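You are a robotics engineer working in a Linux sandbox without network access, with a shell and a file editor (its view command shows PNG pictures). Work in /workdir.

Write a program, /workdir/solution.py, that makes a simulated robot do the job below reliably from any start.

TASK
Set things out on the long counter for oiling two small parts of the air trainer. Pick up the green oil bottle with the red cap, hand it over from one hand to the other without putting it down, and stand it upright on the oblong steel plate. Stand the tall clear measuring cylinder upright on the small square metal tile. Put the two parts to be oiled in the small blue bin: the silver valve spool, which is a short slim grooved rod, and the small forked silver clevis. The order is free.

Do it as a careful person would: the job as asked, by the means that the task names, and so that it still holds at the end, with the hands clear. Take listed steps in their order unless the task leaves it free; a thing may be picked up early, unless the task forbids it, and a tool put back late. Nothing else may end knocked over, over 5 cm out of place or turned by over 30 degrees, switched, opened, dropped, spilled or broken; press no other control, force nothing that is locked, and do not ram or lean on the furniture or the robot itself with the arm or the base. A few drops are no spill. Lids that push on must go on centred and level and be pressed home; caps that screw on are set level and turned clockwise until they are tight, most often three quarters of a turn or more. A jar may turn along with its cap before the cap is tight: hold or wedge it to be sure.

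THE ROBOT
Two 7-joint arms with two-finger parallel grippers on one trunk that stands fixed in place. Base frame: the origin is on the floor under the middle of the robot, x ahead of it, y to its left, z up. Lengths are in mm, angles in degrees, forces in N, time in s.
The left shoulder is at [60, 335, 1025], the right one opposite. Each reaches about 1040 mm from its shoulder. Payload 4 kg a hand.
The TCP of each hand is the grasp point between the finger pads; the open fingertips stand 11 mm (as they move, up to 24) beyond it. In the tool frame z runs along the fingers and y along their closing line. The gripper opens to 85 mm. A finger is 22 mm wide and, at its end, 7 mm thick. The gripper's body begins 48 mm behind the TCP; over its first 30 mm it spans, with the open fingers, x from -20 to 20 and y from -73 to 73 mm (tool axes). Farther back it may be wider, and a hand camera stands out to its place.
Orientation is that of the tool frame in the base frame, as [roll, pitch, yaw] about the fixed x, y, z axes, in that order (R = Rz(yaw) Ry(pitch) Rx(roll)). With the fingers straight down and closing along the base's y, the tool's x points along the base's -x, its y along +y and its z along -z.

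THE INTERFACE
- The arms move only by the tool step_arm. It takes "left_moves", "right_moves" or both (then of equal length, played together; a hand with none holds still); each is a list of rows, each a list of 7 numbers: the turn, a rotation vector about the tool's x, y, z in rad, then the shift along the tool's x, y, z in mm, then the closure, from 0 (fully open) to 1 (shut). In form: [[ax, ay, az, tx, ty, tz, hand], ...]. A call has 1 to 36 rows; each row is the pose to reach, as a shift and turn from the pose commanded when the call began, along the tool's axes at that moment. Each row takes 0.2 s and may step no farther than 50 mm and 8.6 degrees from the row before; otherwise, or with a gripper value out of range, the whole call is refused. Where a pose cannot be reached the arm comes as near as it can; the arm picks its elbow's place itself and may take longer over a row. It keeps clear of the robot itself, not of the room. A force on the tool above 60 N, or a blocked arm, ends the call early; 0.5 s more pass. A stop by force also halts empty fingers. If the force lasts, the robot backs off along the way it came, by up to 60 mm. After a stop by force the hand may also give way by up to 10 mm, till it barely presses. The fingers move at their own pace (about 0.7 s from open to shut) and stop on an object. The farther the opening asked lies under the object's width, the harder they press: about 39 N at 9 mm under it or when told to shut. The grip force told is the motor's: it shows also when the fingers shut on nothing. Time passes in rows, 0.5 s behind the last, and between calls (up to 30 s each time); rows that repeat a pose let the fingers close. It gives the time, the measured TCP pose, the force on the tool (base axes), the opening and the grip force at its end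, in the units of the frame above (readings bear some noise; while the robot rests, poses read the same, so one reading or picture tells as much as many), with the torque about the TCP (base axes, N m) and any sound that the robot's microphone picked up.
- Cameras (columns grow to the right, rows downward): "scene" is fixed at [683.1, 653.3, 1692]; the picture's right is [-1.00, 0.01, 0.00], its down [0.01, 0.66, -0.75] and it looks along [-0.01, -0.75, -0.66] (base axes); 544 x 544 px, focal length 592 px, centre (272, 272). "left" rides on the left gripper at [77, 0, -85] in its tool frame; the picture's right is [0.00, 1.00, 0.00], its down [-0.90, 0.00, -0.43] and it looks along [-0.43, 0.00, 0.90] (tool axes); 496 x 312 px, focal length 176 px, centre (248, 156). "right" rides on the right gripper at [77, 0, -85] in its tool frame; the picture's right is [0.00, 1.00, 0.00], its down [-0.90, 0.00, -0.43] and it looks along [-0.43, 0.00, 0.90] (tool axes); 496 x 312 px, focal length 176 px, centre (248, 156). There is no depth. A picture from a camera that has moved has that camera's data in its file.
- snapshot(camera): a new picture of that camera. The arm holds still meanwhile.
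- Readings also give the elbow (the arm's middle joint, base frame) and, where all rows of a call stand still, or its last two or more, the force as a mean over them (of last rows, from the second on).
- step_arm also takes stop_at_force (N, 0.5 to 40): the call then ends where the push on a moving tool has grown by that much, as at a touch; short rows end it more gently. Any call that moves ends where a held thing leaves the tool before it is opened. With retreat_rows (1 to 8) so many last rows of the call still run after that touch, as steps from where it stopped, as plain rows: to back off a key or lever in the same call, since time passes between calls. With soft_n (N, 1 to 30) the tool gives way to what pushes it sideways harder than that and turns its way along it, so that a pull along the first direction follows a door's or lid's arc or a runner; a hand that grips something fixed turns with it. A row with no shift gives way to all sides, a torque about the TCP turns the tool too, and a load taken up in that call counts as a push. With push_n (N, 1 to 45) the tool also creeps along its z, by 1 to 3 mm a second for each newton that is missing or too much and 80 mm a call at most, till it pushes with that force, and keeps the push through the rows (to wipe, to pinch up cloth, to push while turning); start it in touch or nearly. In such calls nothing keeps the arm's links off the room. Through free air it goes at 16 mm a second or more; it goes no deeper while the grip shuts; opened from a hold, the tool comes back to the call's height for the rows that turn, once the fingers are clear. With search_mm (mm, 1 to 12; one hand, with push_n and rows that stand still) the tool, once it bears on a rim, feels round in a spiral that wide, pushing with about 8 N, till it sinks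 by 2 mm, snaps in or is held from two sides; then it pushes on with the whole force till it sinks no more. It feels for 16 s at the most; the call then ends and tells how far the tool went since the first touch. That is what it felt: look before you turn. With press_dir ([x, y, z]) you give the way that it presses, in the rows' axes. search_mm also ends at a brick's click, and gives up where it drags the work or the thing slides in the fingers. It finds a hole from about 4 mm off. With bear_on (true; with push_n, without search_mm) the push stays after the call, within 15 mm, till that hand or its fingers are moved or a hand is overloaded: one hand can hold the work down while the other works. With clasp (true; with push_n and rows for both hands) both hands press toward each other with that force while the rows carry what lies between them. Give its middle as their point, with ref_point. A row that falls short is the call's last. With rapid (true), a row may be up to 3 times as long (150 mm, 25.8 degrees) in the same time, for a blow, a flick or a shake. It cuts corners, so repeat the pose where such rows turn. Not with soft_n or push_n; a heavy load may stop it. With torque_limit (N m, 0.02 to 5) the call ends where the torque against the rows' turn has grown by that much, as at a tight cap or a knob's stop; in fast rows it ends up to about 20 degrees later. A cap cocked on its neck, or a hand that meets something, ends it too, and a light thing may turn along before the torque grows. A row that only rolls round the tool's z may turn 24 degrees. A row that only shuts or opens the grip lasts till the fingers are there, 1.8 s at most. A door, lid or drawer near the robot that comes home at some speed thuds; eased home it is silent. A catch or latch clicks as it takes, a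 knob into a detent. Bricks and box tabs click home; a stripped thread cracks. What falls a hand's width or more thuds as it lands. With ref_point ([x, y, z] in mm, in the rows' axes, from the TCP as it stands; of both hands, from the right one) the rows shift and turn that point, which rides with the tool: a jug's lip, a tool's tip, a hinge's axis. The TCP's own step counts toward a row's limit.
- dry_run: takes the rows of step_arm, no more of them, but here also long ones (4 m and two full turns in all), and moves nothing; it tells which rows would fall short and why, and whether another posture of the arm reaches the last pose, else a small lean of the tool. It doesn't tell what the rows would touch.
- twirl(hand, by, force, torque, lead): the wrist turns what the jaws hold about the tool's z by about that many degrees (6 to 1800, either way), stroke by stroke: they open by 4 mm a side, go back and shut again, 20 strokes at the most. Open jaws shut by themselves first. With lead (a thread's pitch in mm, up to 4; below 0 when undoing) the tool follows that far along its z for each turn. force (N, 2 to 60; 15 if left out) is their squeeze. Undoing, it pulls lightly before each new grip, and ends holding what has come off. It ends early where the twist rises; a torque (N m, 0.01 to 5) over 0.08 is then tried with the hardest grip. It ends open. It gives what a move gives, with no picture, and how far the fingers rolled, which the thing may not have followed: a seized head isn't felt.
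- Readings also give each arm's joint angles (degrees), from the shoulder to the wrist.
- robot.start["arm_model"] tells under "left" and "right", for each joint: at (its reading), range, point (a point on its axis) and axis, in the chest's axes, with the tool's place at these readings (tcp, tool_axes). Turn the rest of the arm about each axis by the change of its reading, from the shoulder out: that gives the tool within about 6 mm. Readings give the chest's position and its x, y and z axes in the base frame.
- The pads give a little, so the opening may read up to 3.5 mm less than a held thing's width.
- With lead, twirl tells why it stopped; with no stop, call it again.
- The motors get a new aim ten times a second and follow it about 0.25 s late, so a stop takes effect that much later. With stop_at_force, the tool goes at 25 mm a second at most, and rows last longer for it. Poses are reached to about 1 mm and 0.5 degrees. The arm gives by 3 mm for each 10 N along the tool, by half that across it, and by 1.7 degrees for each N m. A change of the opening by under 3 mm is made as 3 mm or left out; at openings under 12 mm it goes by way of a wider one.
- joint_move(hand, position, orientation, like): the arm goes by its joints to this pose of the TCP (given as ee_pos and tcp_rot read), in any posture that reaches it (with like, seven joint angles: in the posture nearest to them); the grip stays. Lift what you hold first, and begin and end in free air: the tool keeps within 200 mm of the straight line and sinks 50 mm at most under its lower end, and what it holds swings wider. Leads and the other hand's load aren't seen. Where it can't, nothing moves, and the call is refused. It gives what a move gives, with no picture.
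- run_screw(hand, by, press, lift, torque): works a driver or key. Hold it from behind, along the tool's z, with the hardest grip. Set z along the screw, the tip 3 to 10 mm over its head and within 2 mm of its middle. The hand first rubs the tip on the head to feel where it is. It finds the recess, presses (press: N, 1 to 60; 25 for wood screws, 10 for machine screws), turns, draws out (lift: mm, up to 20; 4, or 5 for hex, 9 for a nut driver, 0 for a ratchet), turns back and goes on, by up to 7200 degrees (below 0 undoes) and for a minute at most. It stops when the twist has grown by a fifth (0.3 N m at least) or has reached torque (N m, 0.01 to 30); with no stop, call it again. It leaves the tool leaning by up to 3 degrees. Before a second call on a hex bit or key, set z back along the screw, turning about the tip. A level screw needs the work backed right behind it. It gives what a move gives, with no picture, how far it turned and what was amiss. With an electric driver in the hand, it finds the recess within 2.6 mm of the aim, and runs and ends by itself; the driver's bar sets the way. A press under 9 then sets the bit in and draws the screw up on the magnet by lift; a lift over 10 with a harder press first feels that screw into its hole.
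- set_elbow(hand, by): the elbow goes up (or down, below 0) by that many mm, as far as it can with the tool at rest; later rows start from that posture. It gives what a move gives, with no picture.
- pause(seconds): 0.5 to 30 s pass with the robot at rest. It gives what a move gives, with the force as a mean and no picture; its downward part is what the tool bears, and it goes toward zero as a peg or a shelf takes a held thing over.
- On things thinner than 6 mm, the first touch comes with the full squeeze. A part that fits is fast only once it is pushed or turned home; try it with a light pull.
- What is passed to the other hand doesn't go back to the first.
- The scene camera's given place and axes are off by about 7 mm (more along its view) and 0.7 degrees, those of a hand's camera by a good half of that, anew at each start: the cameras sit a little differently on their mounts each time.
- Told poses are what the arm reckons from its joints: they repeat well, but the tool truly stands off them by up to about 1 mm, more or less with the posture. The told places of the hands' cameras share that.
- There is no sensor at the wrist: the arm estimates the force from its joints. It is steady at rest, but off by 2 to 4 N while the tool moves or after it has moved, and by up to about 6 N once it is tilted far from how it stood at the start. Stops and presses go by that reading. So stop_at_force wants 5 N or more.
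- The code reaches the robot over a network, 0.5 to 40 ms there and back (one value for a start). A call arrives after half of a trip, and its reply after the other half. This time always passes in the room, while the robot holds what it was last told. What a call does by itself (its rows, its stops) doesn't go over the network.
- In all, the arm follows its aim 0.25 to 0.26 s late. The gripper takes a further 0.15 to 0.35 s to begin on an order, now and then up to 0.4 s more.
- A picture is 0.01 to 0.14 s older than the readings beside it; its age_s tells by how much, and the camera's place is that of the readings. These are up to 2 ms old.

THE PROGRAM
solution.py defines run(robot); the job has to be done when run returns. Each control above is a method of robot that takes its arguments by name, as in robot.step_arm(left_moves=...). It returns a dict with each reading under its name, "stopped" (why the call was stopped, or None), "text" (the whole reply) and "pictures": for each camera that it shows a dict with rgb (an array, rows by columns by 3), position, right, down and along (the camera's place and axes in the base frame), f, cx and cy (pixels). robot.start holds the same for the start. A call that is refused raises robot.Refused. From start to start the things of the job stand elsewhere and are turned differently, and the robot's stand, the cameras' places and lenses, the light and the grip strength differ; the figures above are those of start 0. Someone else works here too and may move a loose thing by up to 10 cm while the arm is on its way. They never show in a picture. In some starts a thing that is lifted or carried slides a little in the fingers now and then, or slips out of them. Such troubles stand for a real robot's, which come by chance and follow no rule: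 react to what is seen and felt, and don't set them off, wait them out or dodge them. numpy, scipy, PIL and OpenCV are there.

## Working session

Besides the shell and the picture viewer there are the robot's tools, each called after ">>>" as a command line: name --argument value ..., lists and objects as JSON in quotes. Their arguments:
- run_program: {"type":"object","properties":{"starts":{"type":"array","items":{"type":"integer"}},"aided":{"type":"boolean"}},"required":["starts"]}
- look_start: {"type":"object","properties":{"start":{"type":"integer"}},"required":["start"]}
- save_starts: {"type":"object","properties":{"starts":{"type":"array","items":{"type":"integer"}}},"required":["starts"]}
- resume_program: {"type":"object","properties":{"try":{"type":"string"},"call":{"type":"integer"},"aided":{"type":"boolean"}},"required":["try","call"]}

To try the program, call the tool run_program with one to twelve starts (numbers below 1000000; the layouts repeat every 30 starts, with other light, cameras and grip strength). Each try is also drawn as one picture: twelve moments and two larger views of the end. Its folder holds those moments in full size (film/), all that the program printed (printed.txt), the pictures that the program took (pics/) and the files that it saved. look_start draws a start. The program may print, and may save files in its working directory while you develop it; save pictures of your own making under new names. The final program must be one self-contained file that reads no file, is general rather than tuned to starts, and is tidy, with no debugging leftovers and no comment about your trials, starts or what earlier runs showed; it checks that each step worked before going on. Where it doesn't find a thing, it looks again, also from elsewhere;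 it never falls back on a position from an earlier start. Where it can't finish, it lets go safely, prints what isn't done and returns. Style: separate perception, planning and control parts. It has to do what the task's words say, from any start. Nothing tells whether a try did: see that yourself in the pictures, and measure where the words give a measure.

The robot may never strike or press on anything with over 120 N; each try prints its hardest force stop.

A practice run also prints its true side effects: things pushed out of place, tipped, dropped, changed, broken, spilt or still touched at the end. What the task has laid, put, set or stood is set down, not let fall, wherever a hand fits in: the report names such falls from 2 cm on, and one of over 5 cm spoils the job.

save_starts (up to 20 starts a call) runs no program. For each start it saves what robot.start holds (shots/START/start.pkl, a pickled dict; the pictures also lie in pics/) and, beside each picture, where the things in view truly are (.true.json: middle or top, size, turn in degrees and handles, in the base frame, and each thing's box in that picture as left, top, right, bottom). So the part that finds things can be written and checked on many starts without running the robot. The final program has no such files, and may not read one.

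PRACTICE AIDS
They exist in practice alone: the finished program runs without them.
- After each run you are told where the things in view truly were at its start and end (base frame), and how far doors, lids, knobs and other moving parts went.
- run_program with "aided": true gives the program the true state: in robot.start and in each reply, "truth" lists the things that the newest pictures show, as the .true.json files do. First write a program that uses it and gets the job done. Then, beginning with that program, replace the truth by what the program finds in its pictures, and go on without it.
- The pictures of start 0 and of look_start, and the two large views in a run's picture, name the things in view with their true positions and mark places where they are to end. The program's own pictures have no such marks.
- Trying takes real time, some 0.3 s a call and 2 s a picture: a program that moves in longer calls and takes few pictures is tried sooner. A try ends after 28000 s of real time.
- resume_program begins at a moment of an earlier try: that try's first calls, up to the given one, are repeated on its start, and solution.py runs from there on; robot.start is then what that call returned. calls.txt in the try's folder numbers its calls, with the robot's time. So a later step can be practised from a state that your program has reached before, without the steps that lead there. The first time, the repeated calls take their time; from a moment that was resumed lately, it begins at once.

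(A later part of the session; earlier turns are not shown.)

View /workdir/dev/strip.png

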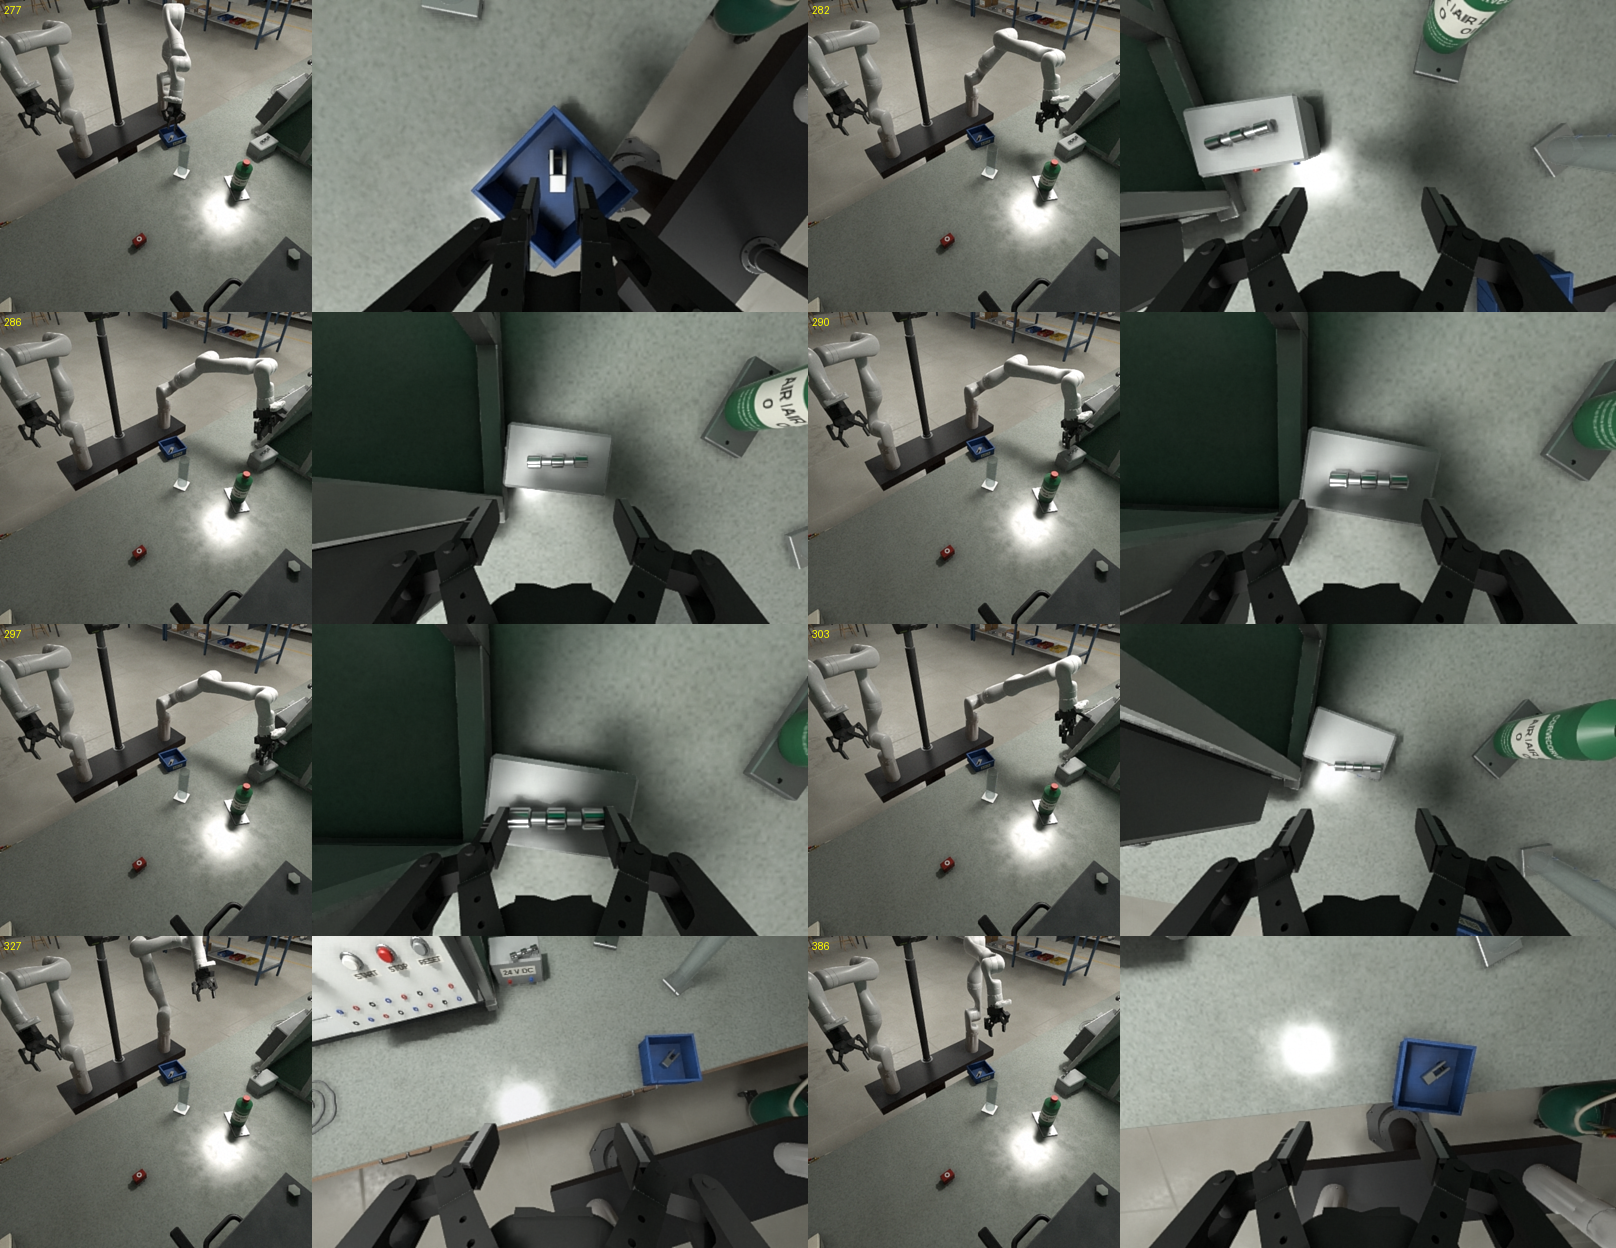

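```bash
cd /workdir/dev; cat parts/90_truth.py; cat looks.py; cat build.py; ls; cat ../runs/052_start257/pics/304_left.json
```

```text
# ---- development only: logs the calls and compares what the program believes with the truth
import pickle, sys, time, traceback
np.set_printoptions(precision=1, suppress=True, linewidth=200)
NAMES={'air tool oil can':'bottle','steel slide plate':'plate','measuring cylinder':'cylinder','polished metal tile':'tile','valve spool':'spool','rod clevis':'clevis','parts bin':'bin','power supply box':'supply','valve body':'valve'}
TRUTH={}
RESUME={}
LOG=[]
LOOKS=[]
class Proxy:
    def __init__(s,r): s.r=r; s.start={**RESUME.get('start',{}),**r.start}; s.Refused=r.Refused; s.note(r.start); LOG.append(('start',{},s.start,dict(TRUTH)))
    def note(s,rep):
        for t in rep.get('truth',[]):
            if t['name'] in NAMES and 'centre' in t: TRUTH[NAMES[t['name']]]={**t,'call':len(LOG)}
            if t['name']=='bin blue' and TRUTH.get('bin',{}).get('call')!=len(LOG): TRUTH['bin']={'centre':[t['top'][0],t['top'][1],t['top'][2]+22],'yaw':t['yaw'],'tilt':0,'call':len(LOG)}
    def __getattr__(s,n):
        def f(**k):
            try: rep=getattr(s.r,n)(**k)
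            except s.Refused as e:
                print('  after',len(LOG)-1,n,'REFUSED',str(e)[:90],np.array(k.get('position',0)),np.array(k.get('like',0))); raise
            s.note(rep)
            LOG.append((n,k,{a:b for a,b in rep.items() if a not in('truth',)},dict(TRUTH)))
            if rep['stopped'] and 'as much as' not in rep['stopped']: print('  call',len(LOG)-1,n,rep['stopped'][:90])
            return rep
        return f
def plain(t): return (t.name,np.array(t.centre),np.array(t.axis),t.on_end)
_look=Job.look; _transfer=Job.transfer; _find=World.find; SAID={}
def compare(job,things):
    for n,t in things.items():
        T=TRUTH.get(n)
        if T and len(LOG)-T['call']<=3:
            d=t.centre-np.array(T['centre'])
            if n not in BYSTANDERS and length(d)>6 and length(d-SAID.get(n,0))>3: print('  call',len(LOG)-1,'WRONG',n,d,'tilt',T['tilt']); SAID[n]=d
def look(s,*a):
    before={n:plain(t) for n,t in s.world.things.items()}; hb={h:(g.name,g.width,g.centre,g.axis,g.up) for h,g in s.body.held.items() if g}; old=dict(s.body.held)
    r=_look(s,*a)
    LOOKS.append(dict(call=len(LOG),before=before,held=hb,after={n:plain(t) for n,t in s.world.things.items()},held_after={h:(g.name,g.width,g.centre,g.axis,g.up) for h,g in s.body.held.items() if g},fits={},mounts=s.world.mounts))
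    for n,t in s.world.things.items():
        if n in before and length(t.centre-before[n][1])>9: print('  call',len(LOG)-1,'moved',n,t.centre-before[n][1])
    for h,g in s.body.held.items():
        if g and length(g.centre-old[h].centre)>5: print('  call',len(LOG)-1,'slid',g.name,'to %.0f'%g.height)
        if g and length(g.axis-old[h].axis)>.01: print('  call',len(LOG)-1,'LEANS',g.name,'pitch %.1f -> %.1f'%(old[h].upright_pitch,g.upright_pitch),'true tilt',TRUTH[g.name]['tilt'])
    compare(s,{**s.world.things,**{g.name:s.body.load(h) for h,g in s.body.held.items() if g and g.name in PROFILES}})
    return r
def transfer(s,c):
    print(len(LOG)-1,c.grip.name,c.hand[0],'%.0f'%c.score,'aside' if c.aside else ''); return _transfer(s,c)
def find(s,names,views):
    _find(s,names,views)
    for n in names:
        if n not in s.things: print('  NOT FOUND',n)
        elif n in TRUTH and length(s.things[n].centre-TRUTH[n]['centre'])>7: print('  find WRONG',n,s.things[n].centre-TRUTH[n]['centre'])
_release=Job.release
def release(s,hand,*a):
    n=s.body.held[hand].name
    if n in PROFILES and n in TRUTH: print('  call',len(LOG)-1,'release',n,'true tilt',TRUTH[n]['tilt'],'pitch %.0f'%s.body.pose(hand)[4])
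    return _release(s,hand,*a)
Job.release=release
Job.look=look; Job.transfer=transfer; World.find=find
_do=Job.do
def do(s):
    if RESUME:
        s.laid=set(RESUME['laid']); s.keeper=RESUME['keeper']; s.world.mounts={k:np.array(v) for k,v in RESUME['mounts'].items()}
        s.world.things={n:Thing(n,np.array(c),np.array(a)) for n,(c,a) in RESUME['things'].items()}; s.body.closure={h:1-s.body.opening(h)/85 for h in HANDS}
        exec(RESUME['code'],{**globals(),'s':s})
    try: _do(s)
    except Exception: traceback.print_exc(file=sys.stdout); raise
Job.do=do
_run=run
def run(robot):
    t=time.process_time()
    try: _run(Proxy(robot))
    finally: pickle.dump(LOG,open('log.pkl','wb')); pickle.dump(LOOKS,open('looks.pkl','wb')); print('calls',len(LOG),'looks',len(LOOKS),'cpu %.0f'%(time.process_time()-t))
"""replay of logged looks"""
import show,pickle,glob,numpy as np
from scipy.spatial.transform import Rotation as R
class Run:
    def __init__(s,S,run):
        s.S=S; s.name=run; s.dir=glob.glob(f'/workdir/runs/{run}')[0]; s.L=pickle.load(open(s.dir+'/log.pkl','rb')); s.looks=pickle.load(open(s.dir+'/looks.pkl','rb'))
        st=s.L[0][2]; s.arms={h:S.Arm(st['arm_model'][h],np.array(st['chest position'])) for h in S.HANDS}; s.mounts=s.looks[0]['mounts'] if s.looks else {}
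    def reading(s,call):
        while 'left_ee_pos' not in s.L[call][2]: call-=1
        return s.L[call][2]
    def joints(s,call,h): return np.array(s.reading(call)[h+'_joint angles'])
    def tool(s,call,h):
        r=s.reading(call); return np.array(r[h+'_ee_pos']),R.from_euler('xyz',r[h+'_tcp_rot'],degrees=True).as_matrix()
    def balls(s,call,h,load=None): return np.vstack(s.arms[h].balls(s.joints(call,h),min(85,s.reading(call)[h+'_opening']),load))
    def view(s,call):
        n,k,r,T=s.L[call]; v=s.S.View(k['camera'],r['pictures'][k['camera']],np.vstack([s.balls(call,h) for h in s.S.HANDS])); v.remount(s.mounts.get(k['camera'],np.zeros(6))); return v
    def views(s,look): return [s.view(c) for c in range(look['call']-3,look['call'])]
    def look_at(s,call): return [l for l in s.looks if l['call']-1<=call][-1]
    def things(s,look,key='before'): return {n:s.S.Thing(*t) for n,t in look[key].items()}
    def held(s,look,key='held'): return {h:s.S.Grip(*g) for h,g in look[key].items()}
    def truth(s,call,age=3):
        S=s.S; return {n:S.Thing(n,np.array(t['centre'],float),S.UP if n in S.PROFILES and t['tilt']<60 else S.level(float(t['yaw']))) for n,t in s.L[call][3].items() if call-t['call']<age}
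import sys,glob
def source(extra=()):
    fs=sorted(glob.glob('/workdir/dev/parts/[0-8]*.py'))+['/workdir/dev/parts/'+e for e in extra]
    return ''.join(open(f).read() for f in fs).rstrip('\n')+'\n'
def module(extra=()):
    import types
    open('/workdir/dev/_sol.py','w').write(source(extra))
    import importlib,_sol; return importlib.reload(_sol)
if __name__=='__main__':
    open('/workdir/solution.py','w').write(source(sys.argv[1:]))
_sol.py
a_tilt.py
a_tilt2.py
a_tilt3.py
base.py
binlog.py
build.py
corr.py
crops.py
cross.py
data.py
e1.py
e2.py
e3.py
e4.py
e5.py
e6.py
ed.py
final_v1.py
final_v2.py
final_v3.py
final_v4.py
gaps.py
grips.py
handovers.png
handovers.py
heights.py
held_data.py
inhand.pkl
inhand_pic.py
jumps.py
k2.py
kin.py
kin2.py
lint.py
looks.py
losses.py
m0.png
m1.png
mk_hands.py
montage.py
ortho.py
p_tilt.py
parts
parts_ctx6
parts_ctx7
parts_ctx9
parts_v3
probe.py
resume.py
resume228.py
resume241.py
rim.py
show.py
sketch.py
slack.py
slides.py
slides2.py
state.py
strip.png
strip.py
t19.py
t_219.py
t_228.py
t_backdrop.py
t_bin.py
t_bin2.py
t_cal.py
t_cues.py
t_end.py
t_find.py
t_follow.py
t_gate.py
t_green.py
t_hand.py
t_hands.py
t_hands2.py
t_hands3.py
t_hands4.py
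t_inhand.py
t_inhand2.py
t_inhand3.py
t_moves.py
t_part.py
t_plan.py
t_profile.py
t_rank.py
t_replay.py
t_steps.py
t_surv.py
t_surv2.py
t_surv3.py
t_tight.py
t_tilt.py
t_tilt2.py
t_tilt3.py
t_tilt4.py
t_track.py
t_track2.py
t_v.py
t_why.py
tcps.py
thing_pic.py
tilts.pkl
tilts.py
tilts2.py
truth.py
{"position": [808.4, 341.3, 1242.9], "right": [0.2031, -0.9791, 0.0063], "down": [-0.9697, -0.2002, 0.1395], "along": [-0.1354, -0.0344, -0.9902], "f": 176.0, "cx": 248.0, "cy": 156.0, "age_s": 0.035}
```

```bash
cd /workdir/dev; sed -n 1,470p parts/20_planning.py
```

```text
# --------------------------------------------------------------------------
# Planning: the arms
# --------------------------------------------------------------------------

PAD_HALF_WIDTH = 11.0
ARM_WEIGHTS = (18.2, 20.4, 11.1)  # the arm's weight as shared out to its elbow, wrist and TCP
WRIST_BALLS = np.array(
    [(0, y, -68, 20) for y in (-12, 12)]
    + [(0, y, -90, 22) for y in (-20, 20)]
    + [(-40, y, z, 15) for y in (-8, 8) for z in (-95, -110)]
    + [(84, 0, -99, 21), (55, 0, -115, 10)]
    + [(62, y, -154, 24) for y in (-30, 0, 30)]
    + [(0, 0, z, 41) for z in (-135, -170, -205, -240)]
    + [(0, 0, -275, 54), (0, 0, -310, 64)], float)


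def fingertip(opening):
    """How far the fingertips stand beyond the TCP; they swing out as they shut."""
    return np.sqrt(57.0 ** 2 - (opening / 2 - 5) ** 2) - 32


def pad_balls(opening):
    tip = fingertip(opening)
    return np.array([(x, side * (opening / 2 + 3.5), tip - back, 3.5) for side in (-1, 1)
                     for x in (-7.5, 0, 7.5) for back in (3.5, 13, 24, 34)])


def hand_balls(opening):
    """Balls (x, y, z, radius) round the hand behind its pads, in the tool frame."""
    half, out = opening / 2, fingertip(opening) - fingertip(FULL_OPENING)
    links = [(10, half + 7, out - 35), (5, half + 22, out - 41), (7, 0.9 * half + 27, out - 52),
             (5, 0.8 * half + 31, out - 63), (5, 0.5 * half + 43, 1.5 * out - 84), (10, half / 2 + 12, out / 2 - 53)]
    fingers = [(sx * x, sy * y, z, 10) for x, y, z in links for sx in (-1, 1) for sy in (-1, 1)]
    return np.vstack([fingers, WRIST_BALLS])


def carried(balls, position, axes):
    """Balls of the tool frame at one or more poses of the tool."""
    centres = position[..., None, :] + balls[:, :3] @ np.swapaxes(axes, -1, -2)
    return np.concatenate([centres, np.broadcast_to(balls[:, 3:], centres.shape[:-1] + (1,))], -1)


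class Arm:
    """Kinematics of one arm, with its elbow kept up."""

    def __init__(self, model, chest):
        self.at = np.array(model["at"])
        self.limits = np.array(model["range"])
        self.points = np.array(model["point"]) + chest
        self.axes = unit(np.array(model["axis"]))
        self.tcp = np.array(model["tcp"]) + chest
        self.tool = np.array(model["tool_axes"]).T
        tcp, self.stretched_tool, points, axes = self.forward(np.zeros(7))
        self.signs = np.sign(axes[:, 1] + axes[:, 2])
        self.shoulder = np.array([*points[0, :2], points[1, 2]])
        self.upper, self.fore, self.hand = np.diff([*points[[1, 3, 5], 2], tcp[2]])

    def forward(self, joints):
        """The tool's position and axes, and each joint's point and axis."""
        turn, shift = np.eye(3), np.zeros(joints.shape[:-1] + (3,))
        points, axes = [], []
        for i, (point, axis) in enumerate(zip(self.points, self.axes)):
            points.append(turn @ point + shift)
            axes.append(np.broadcast_to(turn @ axis, shift.shape))
            turn = turn @ turn_about(axis, joints[..., i] - self.at[i])
            shift = points[-1] - turn @ point
        return turn @ self.tcp + shift, turn @ self.tool, np.stack(points, -2), np.stack(axes, -2)

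    def inverse(self, pose, flip=False):
        """Joint angles for poses (NaN out of reach). The wrist rather bends up for a low pitch, unless flipped."""
        axes = tool_axes(pose[..., 3], pose[..., 4])
        wrist = pose[..., :3] - self.hand * axes[..., 2] - self.shoulder
        cosine = (length(wrist) ** 2 - self.upper ** 2 - self.fore ** 2) / (2 * self.upper * self.fore)
        elbow = np.arccos(np.where(abs(cosine) < 1, cosine, np.nan))
        lean = np.arctan2(length(wrist[..., :2]), wrist[..., 2]) - np.arctan2(
            self.fore * np.sin(elbow), self.upper + self.fore * np.cos(elbow))
        pan, lean, elbow = heading_of(wrist), np.degrees(lean), np.degrees(elbow)
        m = turn_about((0, 1, 0), -lean - elbow) @ turn_about(UP, -pan) @ axes @ self.stretched_tool.T
        bias = np.clip((38 - pose[..., 4]) / 10, -0.7, 0.7) * length(m[..., :2, 2])
        s = np.where((m[..., 0, 2] < bias) != flip, -1.0, 1.0)
        twist, bend, roll = np.degrees([np.arctan2(s * m[..., 1, 2], s * m[..., 0, 2]),
                                        s * np.arccos(np.clip(m[..., 2, 2], -1, 1)),
                                        np.arctan2(s * m[..., 2, 1], -s * m[..., 2, 0])])
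        return np.stack([pan, lean, 0 * pan, elbow, twist, bend, roll], -1) * self.signs

    def slack(self, joints):
        """Degrees left to each joint's end, a stretched elbow counting as one."""
        slack = np.minimum(joints - self.limits[:, 0], self.limits[:, 1] - joints)
        slack[..., 3] = np.minimum(slack[..., 3], joints[..., 3] - 12)
        return np.nan_to_num(slack, nan=-1.0)

    def follow(self, joints, poses):
        """The postures that step_arm runs through along rows of poses: it turns the joints least."""
        track = []
        joints = np.broadcast_to(joints, (len(poses), 7))
        for pose in poses.transpose(1, 0, 2):
            for _ in range(2):
                position, axes, points, hinges = self.forward(joints)
                turn = np.cross(axes, tool_axes(pose[:, 3], pose[:, 4]), axis=1).sum(-1) / 2
                error = np.hstack([(pose[:, :3] - position) / 300, turn])
                rates = np.concatenate([np.cross(hinges, position[:, None] - points) / 300, hinges], -1)
                pull = np.linalg.solve(rates.transpose(0, 2, 1) @ rates + 1e-4 * np.eye(6), error[..., None])
                joints = joints + np.clip(np.degrees(rates @ pull)[..., 0], -20, 20)
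            track.append(joints)
        return np.stack(track, 1)

    def moment(self, joints, weight):
        """The moment (N m) of the arm and its load about the shoulder."""
        position, _, points, _ = self.forward(joints)
        elbow, wrist, tcp = (length((p - self.shoulder)[..., :2]) / 1000
                             for p in (points[..., 3, :], points[..., 5, :], position))
        return ARM_WEIGHTS[0] * elbow + ARM_WEIGHTS[1] * wrist + (ARM_WEIGHTS[2] + weight) * tcp

    def balls(self, joints, opening, load=None):
        """Balls round the arm, and round the pads with their load, in the base frame."""
        position, axes, points, _ = self.forward(joints)
        links = [points[..., a, :] + share * (points[..., b, :] - points[..., a, :])
                 for a, b, count in ((0, 1, 2), (1, 3, 7), (3, 5, 6))
                 for share in np.arange(count) / count]
        links = np.stack(links, -2)
        links = np.concatenate([links, np.full(links.shape[:-1] + (1,), 62.0)], -1)
        ends = pad_balls(opening) if load is None else np.vstack([pad_balls(opening), load.balls])
        return (np.concatenate([links, carried(hand_balls(opening), position, axes)], -2),
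                carried(ends, position, axes))


# --------------------------------------------------------------------------
# Planning: free space and paths
# --------------------------------------------------------------------------

TRAVEL_MARGIN = 18.0
HAUL_MARGIN = 12.0
CLOSE_MARGIN = 7.0
OVER_RIM = 2.0  # a part skims the bin's rim, so that it can't fall far into the bin
LEAST_MARGIN = 2.5
AMPLE_MARGIN = 35.0
LEAST_SLACK = 5.0
EASY_MOMENT = 31.0
MOST_MOMENT = 34.0
PATH_TRIES = 1500
HALT_BEFORE = 120.0
CARRY_STEP = 12.0
DETOURS = (0, -40, 40, -85, 85, -145, 145, -220, 220)
SAFE_FROM_EDGE = WORK_AREA[0][0] + 120
FURNITURE = [(-10, 0, 0, 0, 0, 60, 0, 2000), (1100, -1330, 0, 500, 500, 0, 0, 2000)]  # the trunk, the counter's end
UNSEEN_THINGS = (900, 0, 0, 520, 1000, 0, 0, COUNTER + 182)

Leg = namedtuple("Leg", "position axes joints bound_for")


def prisms_of(thing):
    """Upright prisms (x, y, yaw, half length, half width, rounding, foot, top) round a thing."""
    (x, y), (a, b) = thing.centre[:2], thing.size[:2] / 2
    if thing.name == "bottle" and thing.standing:
        return [(x, y, 0, 0, 0, r, thing.foot, thing.foot + h) for r, h in ((a, 141), (25, 149), (15, 170))]
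    if thing.standing:
        return [(x, y, 0, 0, 0, a, thing.foot, thing.top)]
    if thing.name == "bin":
        wall = (a - BIN_INSIDE) / 2
        return [(*(thing.centre + (a - wall) * level(yaw))[:2], yaw, wall, a, 0, thing.foot, thing.top)
                for yaw in thing.yaw + np.arange(0, 360, 90)]
    return [(x, y, thing.yaw, a, b, 0, thing.foot, thing.top)]


def prism_gap(balls, prism):
    x, y, yaw, a, b, rounding, foot, top = prism
    c, s, _ = level(yaw)
    dx, dy = balls[..., 0] - x, balls[..., 1] - y
    u, v = abs(c * dx + s * dy) - a, abs(c * dy - s * dx) - b
    side = np.hypot(np.maximum(u, 0), np.maximum(v, 0)) + np.minimum(np.maximum(u, v), 0) - rounding
    over = np.maximum(balls[..., 2] - top, foot - balls[..., 2])
    gap = np.hypot(np.maximum(side, 0), np.maximum(over, 0)) + np.minimum(np.maximum(side, over), 0)
    return (gap - balls[..., 3]).min(-1)


def prisms_gap(balls, prisms):
    return np.min([prism_gap(balls, prism) for prism in prisms], 0)


def ball_gap(these, those):
    a, b = these[..., :3], those[..., :3]
    squares = (a ** 2).sum(-1)[..., :, None] + (b ** 2).sum(-1)[..., None, :] - 2 * a @ np.swapaxes(b, -1, -2)
    return (np.sqrt(np.maximum(squares, 0)) - these[..., :, None, 3] - those[..., None, :, 3]).min((-1, -2))


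def between(start, goal, step, turn=4.0):
    """Poses at even steps of at most so many mm and degrees, up to the goal."""
    count = max(1, int(np.ceil(max(length((goal - start)[:3]) / step, length((goal - start)[3:]) / turn))))
    return np.linspace(start, goal, count + 1)[1:]


class Space:
    """What one arm has to keep clear of: the counter, the things, the furniture, the other arm."""

    def __init__(self, arm, things, other=None, blind=False, leeway=0.0):
        self.arm = arm
        self.things = things
        self.other = other
        self.leeway = leeway
        self.prisms = {name: prisms_of(thing) for name, thing in things.items()}
        self.prisms["trainer"] = [(TRAINER_FRONT + 500, trainer_side(things) + 500, 0, 500, 500, 0, 0, 2000)]
        self.prisms["room"] = FURNITURE + [UNSEEN_THINGS] * blind

    def outward(self, place):
        return heading_of(place[..., :3] - self.arm.shoulder)

    def gaps(self, joints, opening, load=None, touch=()):
        """The gap to each obstacle in each posture. The pads and their load may meet what touch names."""
        body, ends = self.arm.balls(joints, opening, load)
        body[..., 3] -= self.leeway
        whole = np.concatenate([body, ends], -2)
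        above = (body if "counter" in touch else whole)[..., 2:, :]
        gaps = [(above[..., 2] - above[..., 3]).min(-1) - COUNTER]
        gaps += [prisms_gap(body if name in touch else whole, prisms) for name, prisms in self.prisms.items()]
        if self.other is not None:
            gaps.append(ball_gap(whole, self.other))
        return np.array(gaps)

    def ground_gap(self, places, but=()):
        """How far places lie from the nearest thing, seen from above."""
        gaps = [thing.gap_to(places) for name, thing in self.things.items() if name not in but]
        return np.min(gaps + [np.full(places.shape[:-1], 1000.0)], 0)

    def rate(self, poses, opening, load=None, touch=(), ample=AMPLE_MARGIN):
        """How roomy and easy each row of poses is, at its worst; -inf where it can't be done."""
        joints = self.arm.inverse(poses)
        slack = self.arm.slack(joints)
        moment = self.arm.moment(np.nan_to_num(joints), WEIGHTS[load.name] if load else 0.0)
        able = (slack.min((-1, -2)) > LEAST_SLACK) & (moment.max(-1) < MOST_MOMENT)
        scores = np.full(len(poses), -np.inf)
        if able.any():
            joints = joints[able]
            gap = self.gaps(joints, opening, load, touch).min((0, -1))
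            strain = 0.6 * np.maximum(22 - slack[able], 0).sum(-1) + 8 * np.maximum(moment[able] - EASY_MOMENT, 0)
            strain += 5 * abs(np.sin(np.radians(joints[..., 4])) * np.sin(np.radians(joints[..., 5])))
            room = AMPLE_MARGIN * (2 * np.sqrt(np.clip(gap / ample, 0, 1)) - 1)
            scores[able] = np.where(gap > LEAST_MARGIN, room - strain.max(-1), -np.inf)
        return scores

    def spare_room(self, joints, opening, load, margin):
        """The room to spare along tracks of postures; near a tight end less than the margin is asked."""
        gaps, track = self.gaps(joints, opening, load), self.arm.forward(joints)[0]
        asked = margin
        for end, least in ((slice(1), -np.inf), (slice(-1, None), 1.5)):
            tight = np.minimum(np.maximum(gaps[..., end], least), np.maximum(gaps[..., end].min(0), CLOSE_MARGIN))
            asked = np.minimum(asked, tight - 1.5 + 0.15 * np.maximum(length(track - track[..., end, :]) - 80, 0))
        return (gaps - asked).min((0, -1))

    def way_points(self, start, goal):
        """Poses above, beside and nearer the shoulder than both ends of a move and its middle."""
        poses = []
        for pose in pose_of(*self.arm.forward(np.array([start, (start + goal) / 2, goal]))[:2]):
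            point, heading, pitch, outward = pose[:3], pose[3], pose[4], self.outward(pose)
            for rise, back in product((0, 50, 110, 180, 250), (0, 90, 220)):
                place = point + rise * UP - back * level(outward)
                poses.append([*place, heading, pitch])
                if rise > 100:
                    poses.append([*place, outward, np.clip(pitch, 20, 55)])
            for rise, back, pan in product((30, 160), (60, 220), (-18, 18)):
                spoke = turn_about(UP, pan) @ (point - self.arm.shoulder - back * level(outward))
                poses.append([*(self.arm.shoulder + spoke + rise * UP), heading + pan, pitch])
        return np.array(poses)

    def passable(self, a, b, opening):
        """Whether the straight joint move from a to b is free."""
        return self.spare_room(np.linspace(a, b, 4 + int(abs(b - a).max() / 1.5)), opening, None, TRAVEL_MARGIN) > 0

    def halts(self, a, b):
        """Postures that cut a joint move into pieces which keep as near a straight line as joint_move wants."""
        for count in range(1, 7):
            cuts = np.linspace(a, b, count + 1)
            tracks = self.arm.forward(np.linspace(cuts[:-1], cuts[1:], 12))[0]
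            stray = length(tracks - np.linspace(tracks[0], tracks[-1], 12)).max()
            if stray < 120 and (tracks[[0, -1], :, 2].min(0) - tracks[..., 2].min(0)).max() < 30:
                break
        return list(cuts[1:])

    def legs(self, start, pose, opening, barred, wary):
        """The joint moves of a path; if wary, with a halt a little before its end."""
        path = self.path(start, pose, opening, barred)
        if not path:
            return []
        halts = [(halt, b) for a, b in zip(path, path[1:]) for halt in self.halts(a, b)]
        last = np.linspace(halts[-2][0] if len(halts) > 1 else start, path[-1], 40)
        left = length(self.arm.forward(last)[0] - pose[:3])
        if wary and left[0] > 1.5 * HALT_BEFORE:
            halts.insert(-1, (last[left > HALT_BEFORE][-1], path[-1]))
        legs = [Leg(*self.arm.forward(halt)[:2], halt, node) for halt, node in halts]
        return [*legs[:-1], Leg(pose[:3], tool_axes(*pose[3:]), path[-1], path[-1])]

    def path(self, start, pose, opening, barred):
        """For an empty hand: postures from the start on, joined by free joint moves; none without a way."""
        goal = self.arm.inverse(pose)
        if self.arm.slack(goal).min() < 1:
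            return []
        vias = self.way_points(start, goal)
        nodes = np.vstack([start, goal, self.arm.inverse(vias), self.arm.inverse(vias, flip=True)])
        keep = (self.arm.slack(nodes).min(-1) > LEAST_SLACK) & (abs(nodes[:, 4]) < 140)
        keep[keep] = self.gaps(nodes[keep], opening).min(0) > TRAVEL_MARGIN
        keep[:2] = True
        nodes = nodes[keep]
        position = self.arm.forward(nodes)[0]
        costs = 60 + length(position - position[:, None]) + 2 * abs(nodes - nodes[:, None]).max(-1)
        for joints in barred:
            costs[0, abs(nodes - joints).max(-1) < 3] = 0
        checked = set()
        for _ in range(PATH_TRIES):
            total, before = dijkstra(costs, indices=0, return_predecessors=True)
            if np.isinf(total[1]):
                break
            route = [1]
            while route[0] != 0:
                route.insert(0, before[route[0]])
            for i, j in zip(route, route[1:]):
                if (i, j) not in checked and not self.passable(nodes[i], nodes[j], opening):
                    costs[i, j] = costs[j, i] = 0
                    break
                checked.add((i, j))
            else:
                return list(nodes[route])
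        return []

    def routes(self, start, goal, grip):
        """The corners of ways that rise to a height, bend once, and come down there or at the goal."""
        first, last = self.outward(start), self.outward(goal)
        goal = goal.copy()
        goal[3] = start[3] + wrap(last - first) + wrap(goal[3] - last) - wrap(start[3] - first)
        aside = np.array([*level(heading_of(goal - start) + 90), 0, 0])
        first, last = (pose[2] - grip.hang(pose[4]) for pose in (start, goal))
        profiles = set()
        for height in COUNTER + np.array(grip.carry_heights):
            up, down = max(first, height), max(last, height)
            profiles |= {(first, up, height, height, down, last), (first, first, height, height, down, last),
                         (first, up, max(up, last), last, last, last)}
        routes = []
        for profile, share, offset in product(sorted(profiles), (0.25, 0.5, 0.75), DETOURS):
            for turned, swerve in ((share, 0), (share, -25), (share, 25), (0, 0), (1, 0)):
                via = start + (share, share, 0, turned, turned) * (goal - start) + offset * aside + (0, 0, 0, swerve, 0)
                routes.append(np.array([start, start, via, via, goal, goal]))
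                routes[-1][:, 2] = profile
        routes = np.array(routes)
        routes[..., 2] += grip.hang(routes[..., 4])
        return routes

    def haul(self, joints, start, goal, grip, support):
        """Poses along a free way for a load: low and over bare counter if it can be; None without a way."""
        routes = self.routes(start, goal, grip)
        tracks = np.concatenate([np.linspace(routes[:, i], routes[:, i + 1], count, False, axis=1)
                                 for i, count in enumerate((3, 12, 2, 12, 3))] + [routes[:, 5:]], 1)
        legs = np.diff(routes, axis=1)
        costs = (length(legs[..., :2]) + 1.5 * abs(legs[..., 2]) + 1.5 * length(legs[..., 3:])).sum(-1)
        costs += 60 * (legs[:, 1, 2] > 5)
        costs += 0.3 * np.hypot(length(legs[..., :3]), 3 * length(legs[..., 3:])).sum(-1)
        ground = self.ground_gap(tracks[..., :3], [support]) - grip.width / 2
        costs += 12 * np.clip(np.minimum(ground[:, [0, -1]].min(-1), 20) - ground.min(-1), 0, 25)
        costs += 5 * np.maximum(min(start[0], goal[0], SAFE_FROM_EDGE) - tracks[..., 0].min(-1), 0)
        space = self
        if support == "bin":
            box = self.things["bin"]
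            height = tracks[..., 2] - grip.hang(tracks[..., 4]) - box.top - OVER_RIM
            costs += 130 * np.clip(height * (box.gap_to(tracks[..., :3]) < 20) - 0.3, 0, 3).max(-1)
            sunk = replace(box, centre=box.centre - (HAUL_MARGIN - OVER_RIM + 1) * UP)
            space = Space(self.arm, {**self.things, "bin": sunk}, self.other)
        for batch in np.array_split(np.argsort(costs), 40):
            postures = self.arm.follow(joints, tracks[batch])
            room = space.spare_room(postures, grip.width, grip, HAUL_MARGIN)
            missed = length(self.arm.forward(postures)[0] - tracks[batch, :, :3]).max(-1)
            able = (room > 0) & (missed < 12) & (self.arm.slack(postures)[:, 3:].min((-1, -2)) > 1)
            able &= self.arm.moment(postures, WEIGHTS[grip.name])[:, 3:].max(-1) < MOST_MOMENT + 0.5
            if able.any():
                route = routes[batch[np.where(able, costs[batch] - 3 * np.minimum(room, 12), np.inf).argmin()]]
                legs = [between(a, b, CARRY_STEP) for a, b in zip(route, route[1:]) if length(b - a) > 0.1]
                return np.vstack([legs[0], *(np.vstack([a[-1], b]) for a, b in zip(legs, legs[1:]))])
        return None

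    def stage(self, poses, grip):
        """How many poses to go before the next look: few where the load might sweep a thing along."""
        if grip.name in PARTS:
            skimming = prisms_gap(grip.ends_at(poses[:16]), sum(self.prisms.values(), [])) < OVER_RIM + 3
            return max(np.append(skimming, True).argmax(), 1)
        near = self.ground_gap(poses[:8, :3]) < grip.width / 2 + 3
        moving = length((poses[:8] - poses[0])[:, :2]) > 1
        return min(8, 3 + np.append(near & moving, True).argmax()) if (near & moving).any() else 8


# --------------------------------------------------------------------------
# Planning: grips and the order of the work
# --------------------------------------------------------------------------

APPROACH = 85.0
OVER_BIN = 75.0
BIN_PLAY = 6.0
MEETINGS_TRIED = 10
PART_GRIPS = (  # the fingers' play, shifts, gaps and leeway: roomy grips first, then those for tight places
    (24, (0,), (2,), 0),
    (8, (0, -5, 5), (2,), 0),
    (6, (0, -4, 4, -8, 8, -11, 11), (2, 6), 8),
)
HIGH_GRIPS = {"bottle": 88.0, "cylinder": 95.0}
LOW_GRIP = 35.0
GRIP_SPACING = HIGH_GRIPS["bottle"] - LOW_GRIP
HIGHEST_HOLD = 130.0
LIFTING_REACH = 910.0
LONGEST_DRAW = 95.0
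DROP_COSTS = {0: 0, 6: 9, 11: 17, 16: 32, 24: 70}
PLATE_LEEWAY = 20.0
PARKED = {"left": np.array([360.0, 380, 1230, -15, 55]), "right": np.array([350.0, -500, 1230, 10, 55])}


@dataclass
class Grip:
    """How a hand holds a thing: the thing's middle, long axis and upward direction in the tool frame."""

    name: str
    width: float
    centre: np.ndarray
    axis: np.ndarray
    up: np.ndarray
    merit: float = 0.0
    play: float = 35.0

    @property
    def opening(self):
        """The opening with which the fingers come and go."""
        return min(FULL_OPENING, self.width + self.play)

    @property
    def lift(self):
        return 14.0 if self.name in PARTS else 28.0

    @property
    def carry_heights(self):
        """Heights over the counter for the load's underside; a part at least just clears the bin's rim."""
        return (SIZES["bin"][2] + OVER_RIM, 89.0, 130.0, 200.0) if self.name in PARTS else (50.0, 75.0, 115.0, 200.0)

    @property
    def upright_pitch(self):
        """The pitch at which the thing is set down."""
        return min(np.degrees(np.arctan2(-self.up[2], self.up[0])), 90.0)

    @property
    def height(self):
        """How far over a vessel's foot the pads hold it."""
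        return SIZES[self.name][2] / 2 - self.centre @ self.axis

    @property
    def precarious(self):
        return self.name in PROFILES and self.height > HIGHEST_HOLD

    @property
    def endwise(self):
        return abs(self.axis[1]) > 0.7

    @cached_property
    def balls(self):
        """Balls round the held thing, in the tool frame."""
        if self.name not in PROFILES:
            long, _, thick = SIZES[self.name]
            spots = np.linspace(thick - long, long - thick, 5) / 2
            frame = np.array([self.axis, np.cross(self.axis, self.up), self.up])
            corners = grid(*[(-1, 1)] * 3).reshape(-1, 3) * (np.array(SIZES[self.name]) / 2 - 1) @ frame
            return np.array([(*(self.centre + s * self.axis), thick / 2) for s in spots]
                            + [(*(self.centre + corner), 1) for corner in corners if self.name == "clevis"])
        half = SIZES[self.name][2] / 2
        radius = SIZES[self.name][0] / 2
        across = np.array([(0, 1, 0), np.cross(self.axis, (0, 1, 0))])
        rim = (radius - 6) * level(np.arange(0, 360, 45))[:, :2] @ across + (6 - half) * self.axis
        core = [(*(self.centre + (h - half) * self.axis), radius_at(self.name, h))
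                for h in np.linspace(radius, 2 * half - 12, 7)]
        return np.array(core + [(*(self.centre + point), 6) for point in rim])
```

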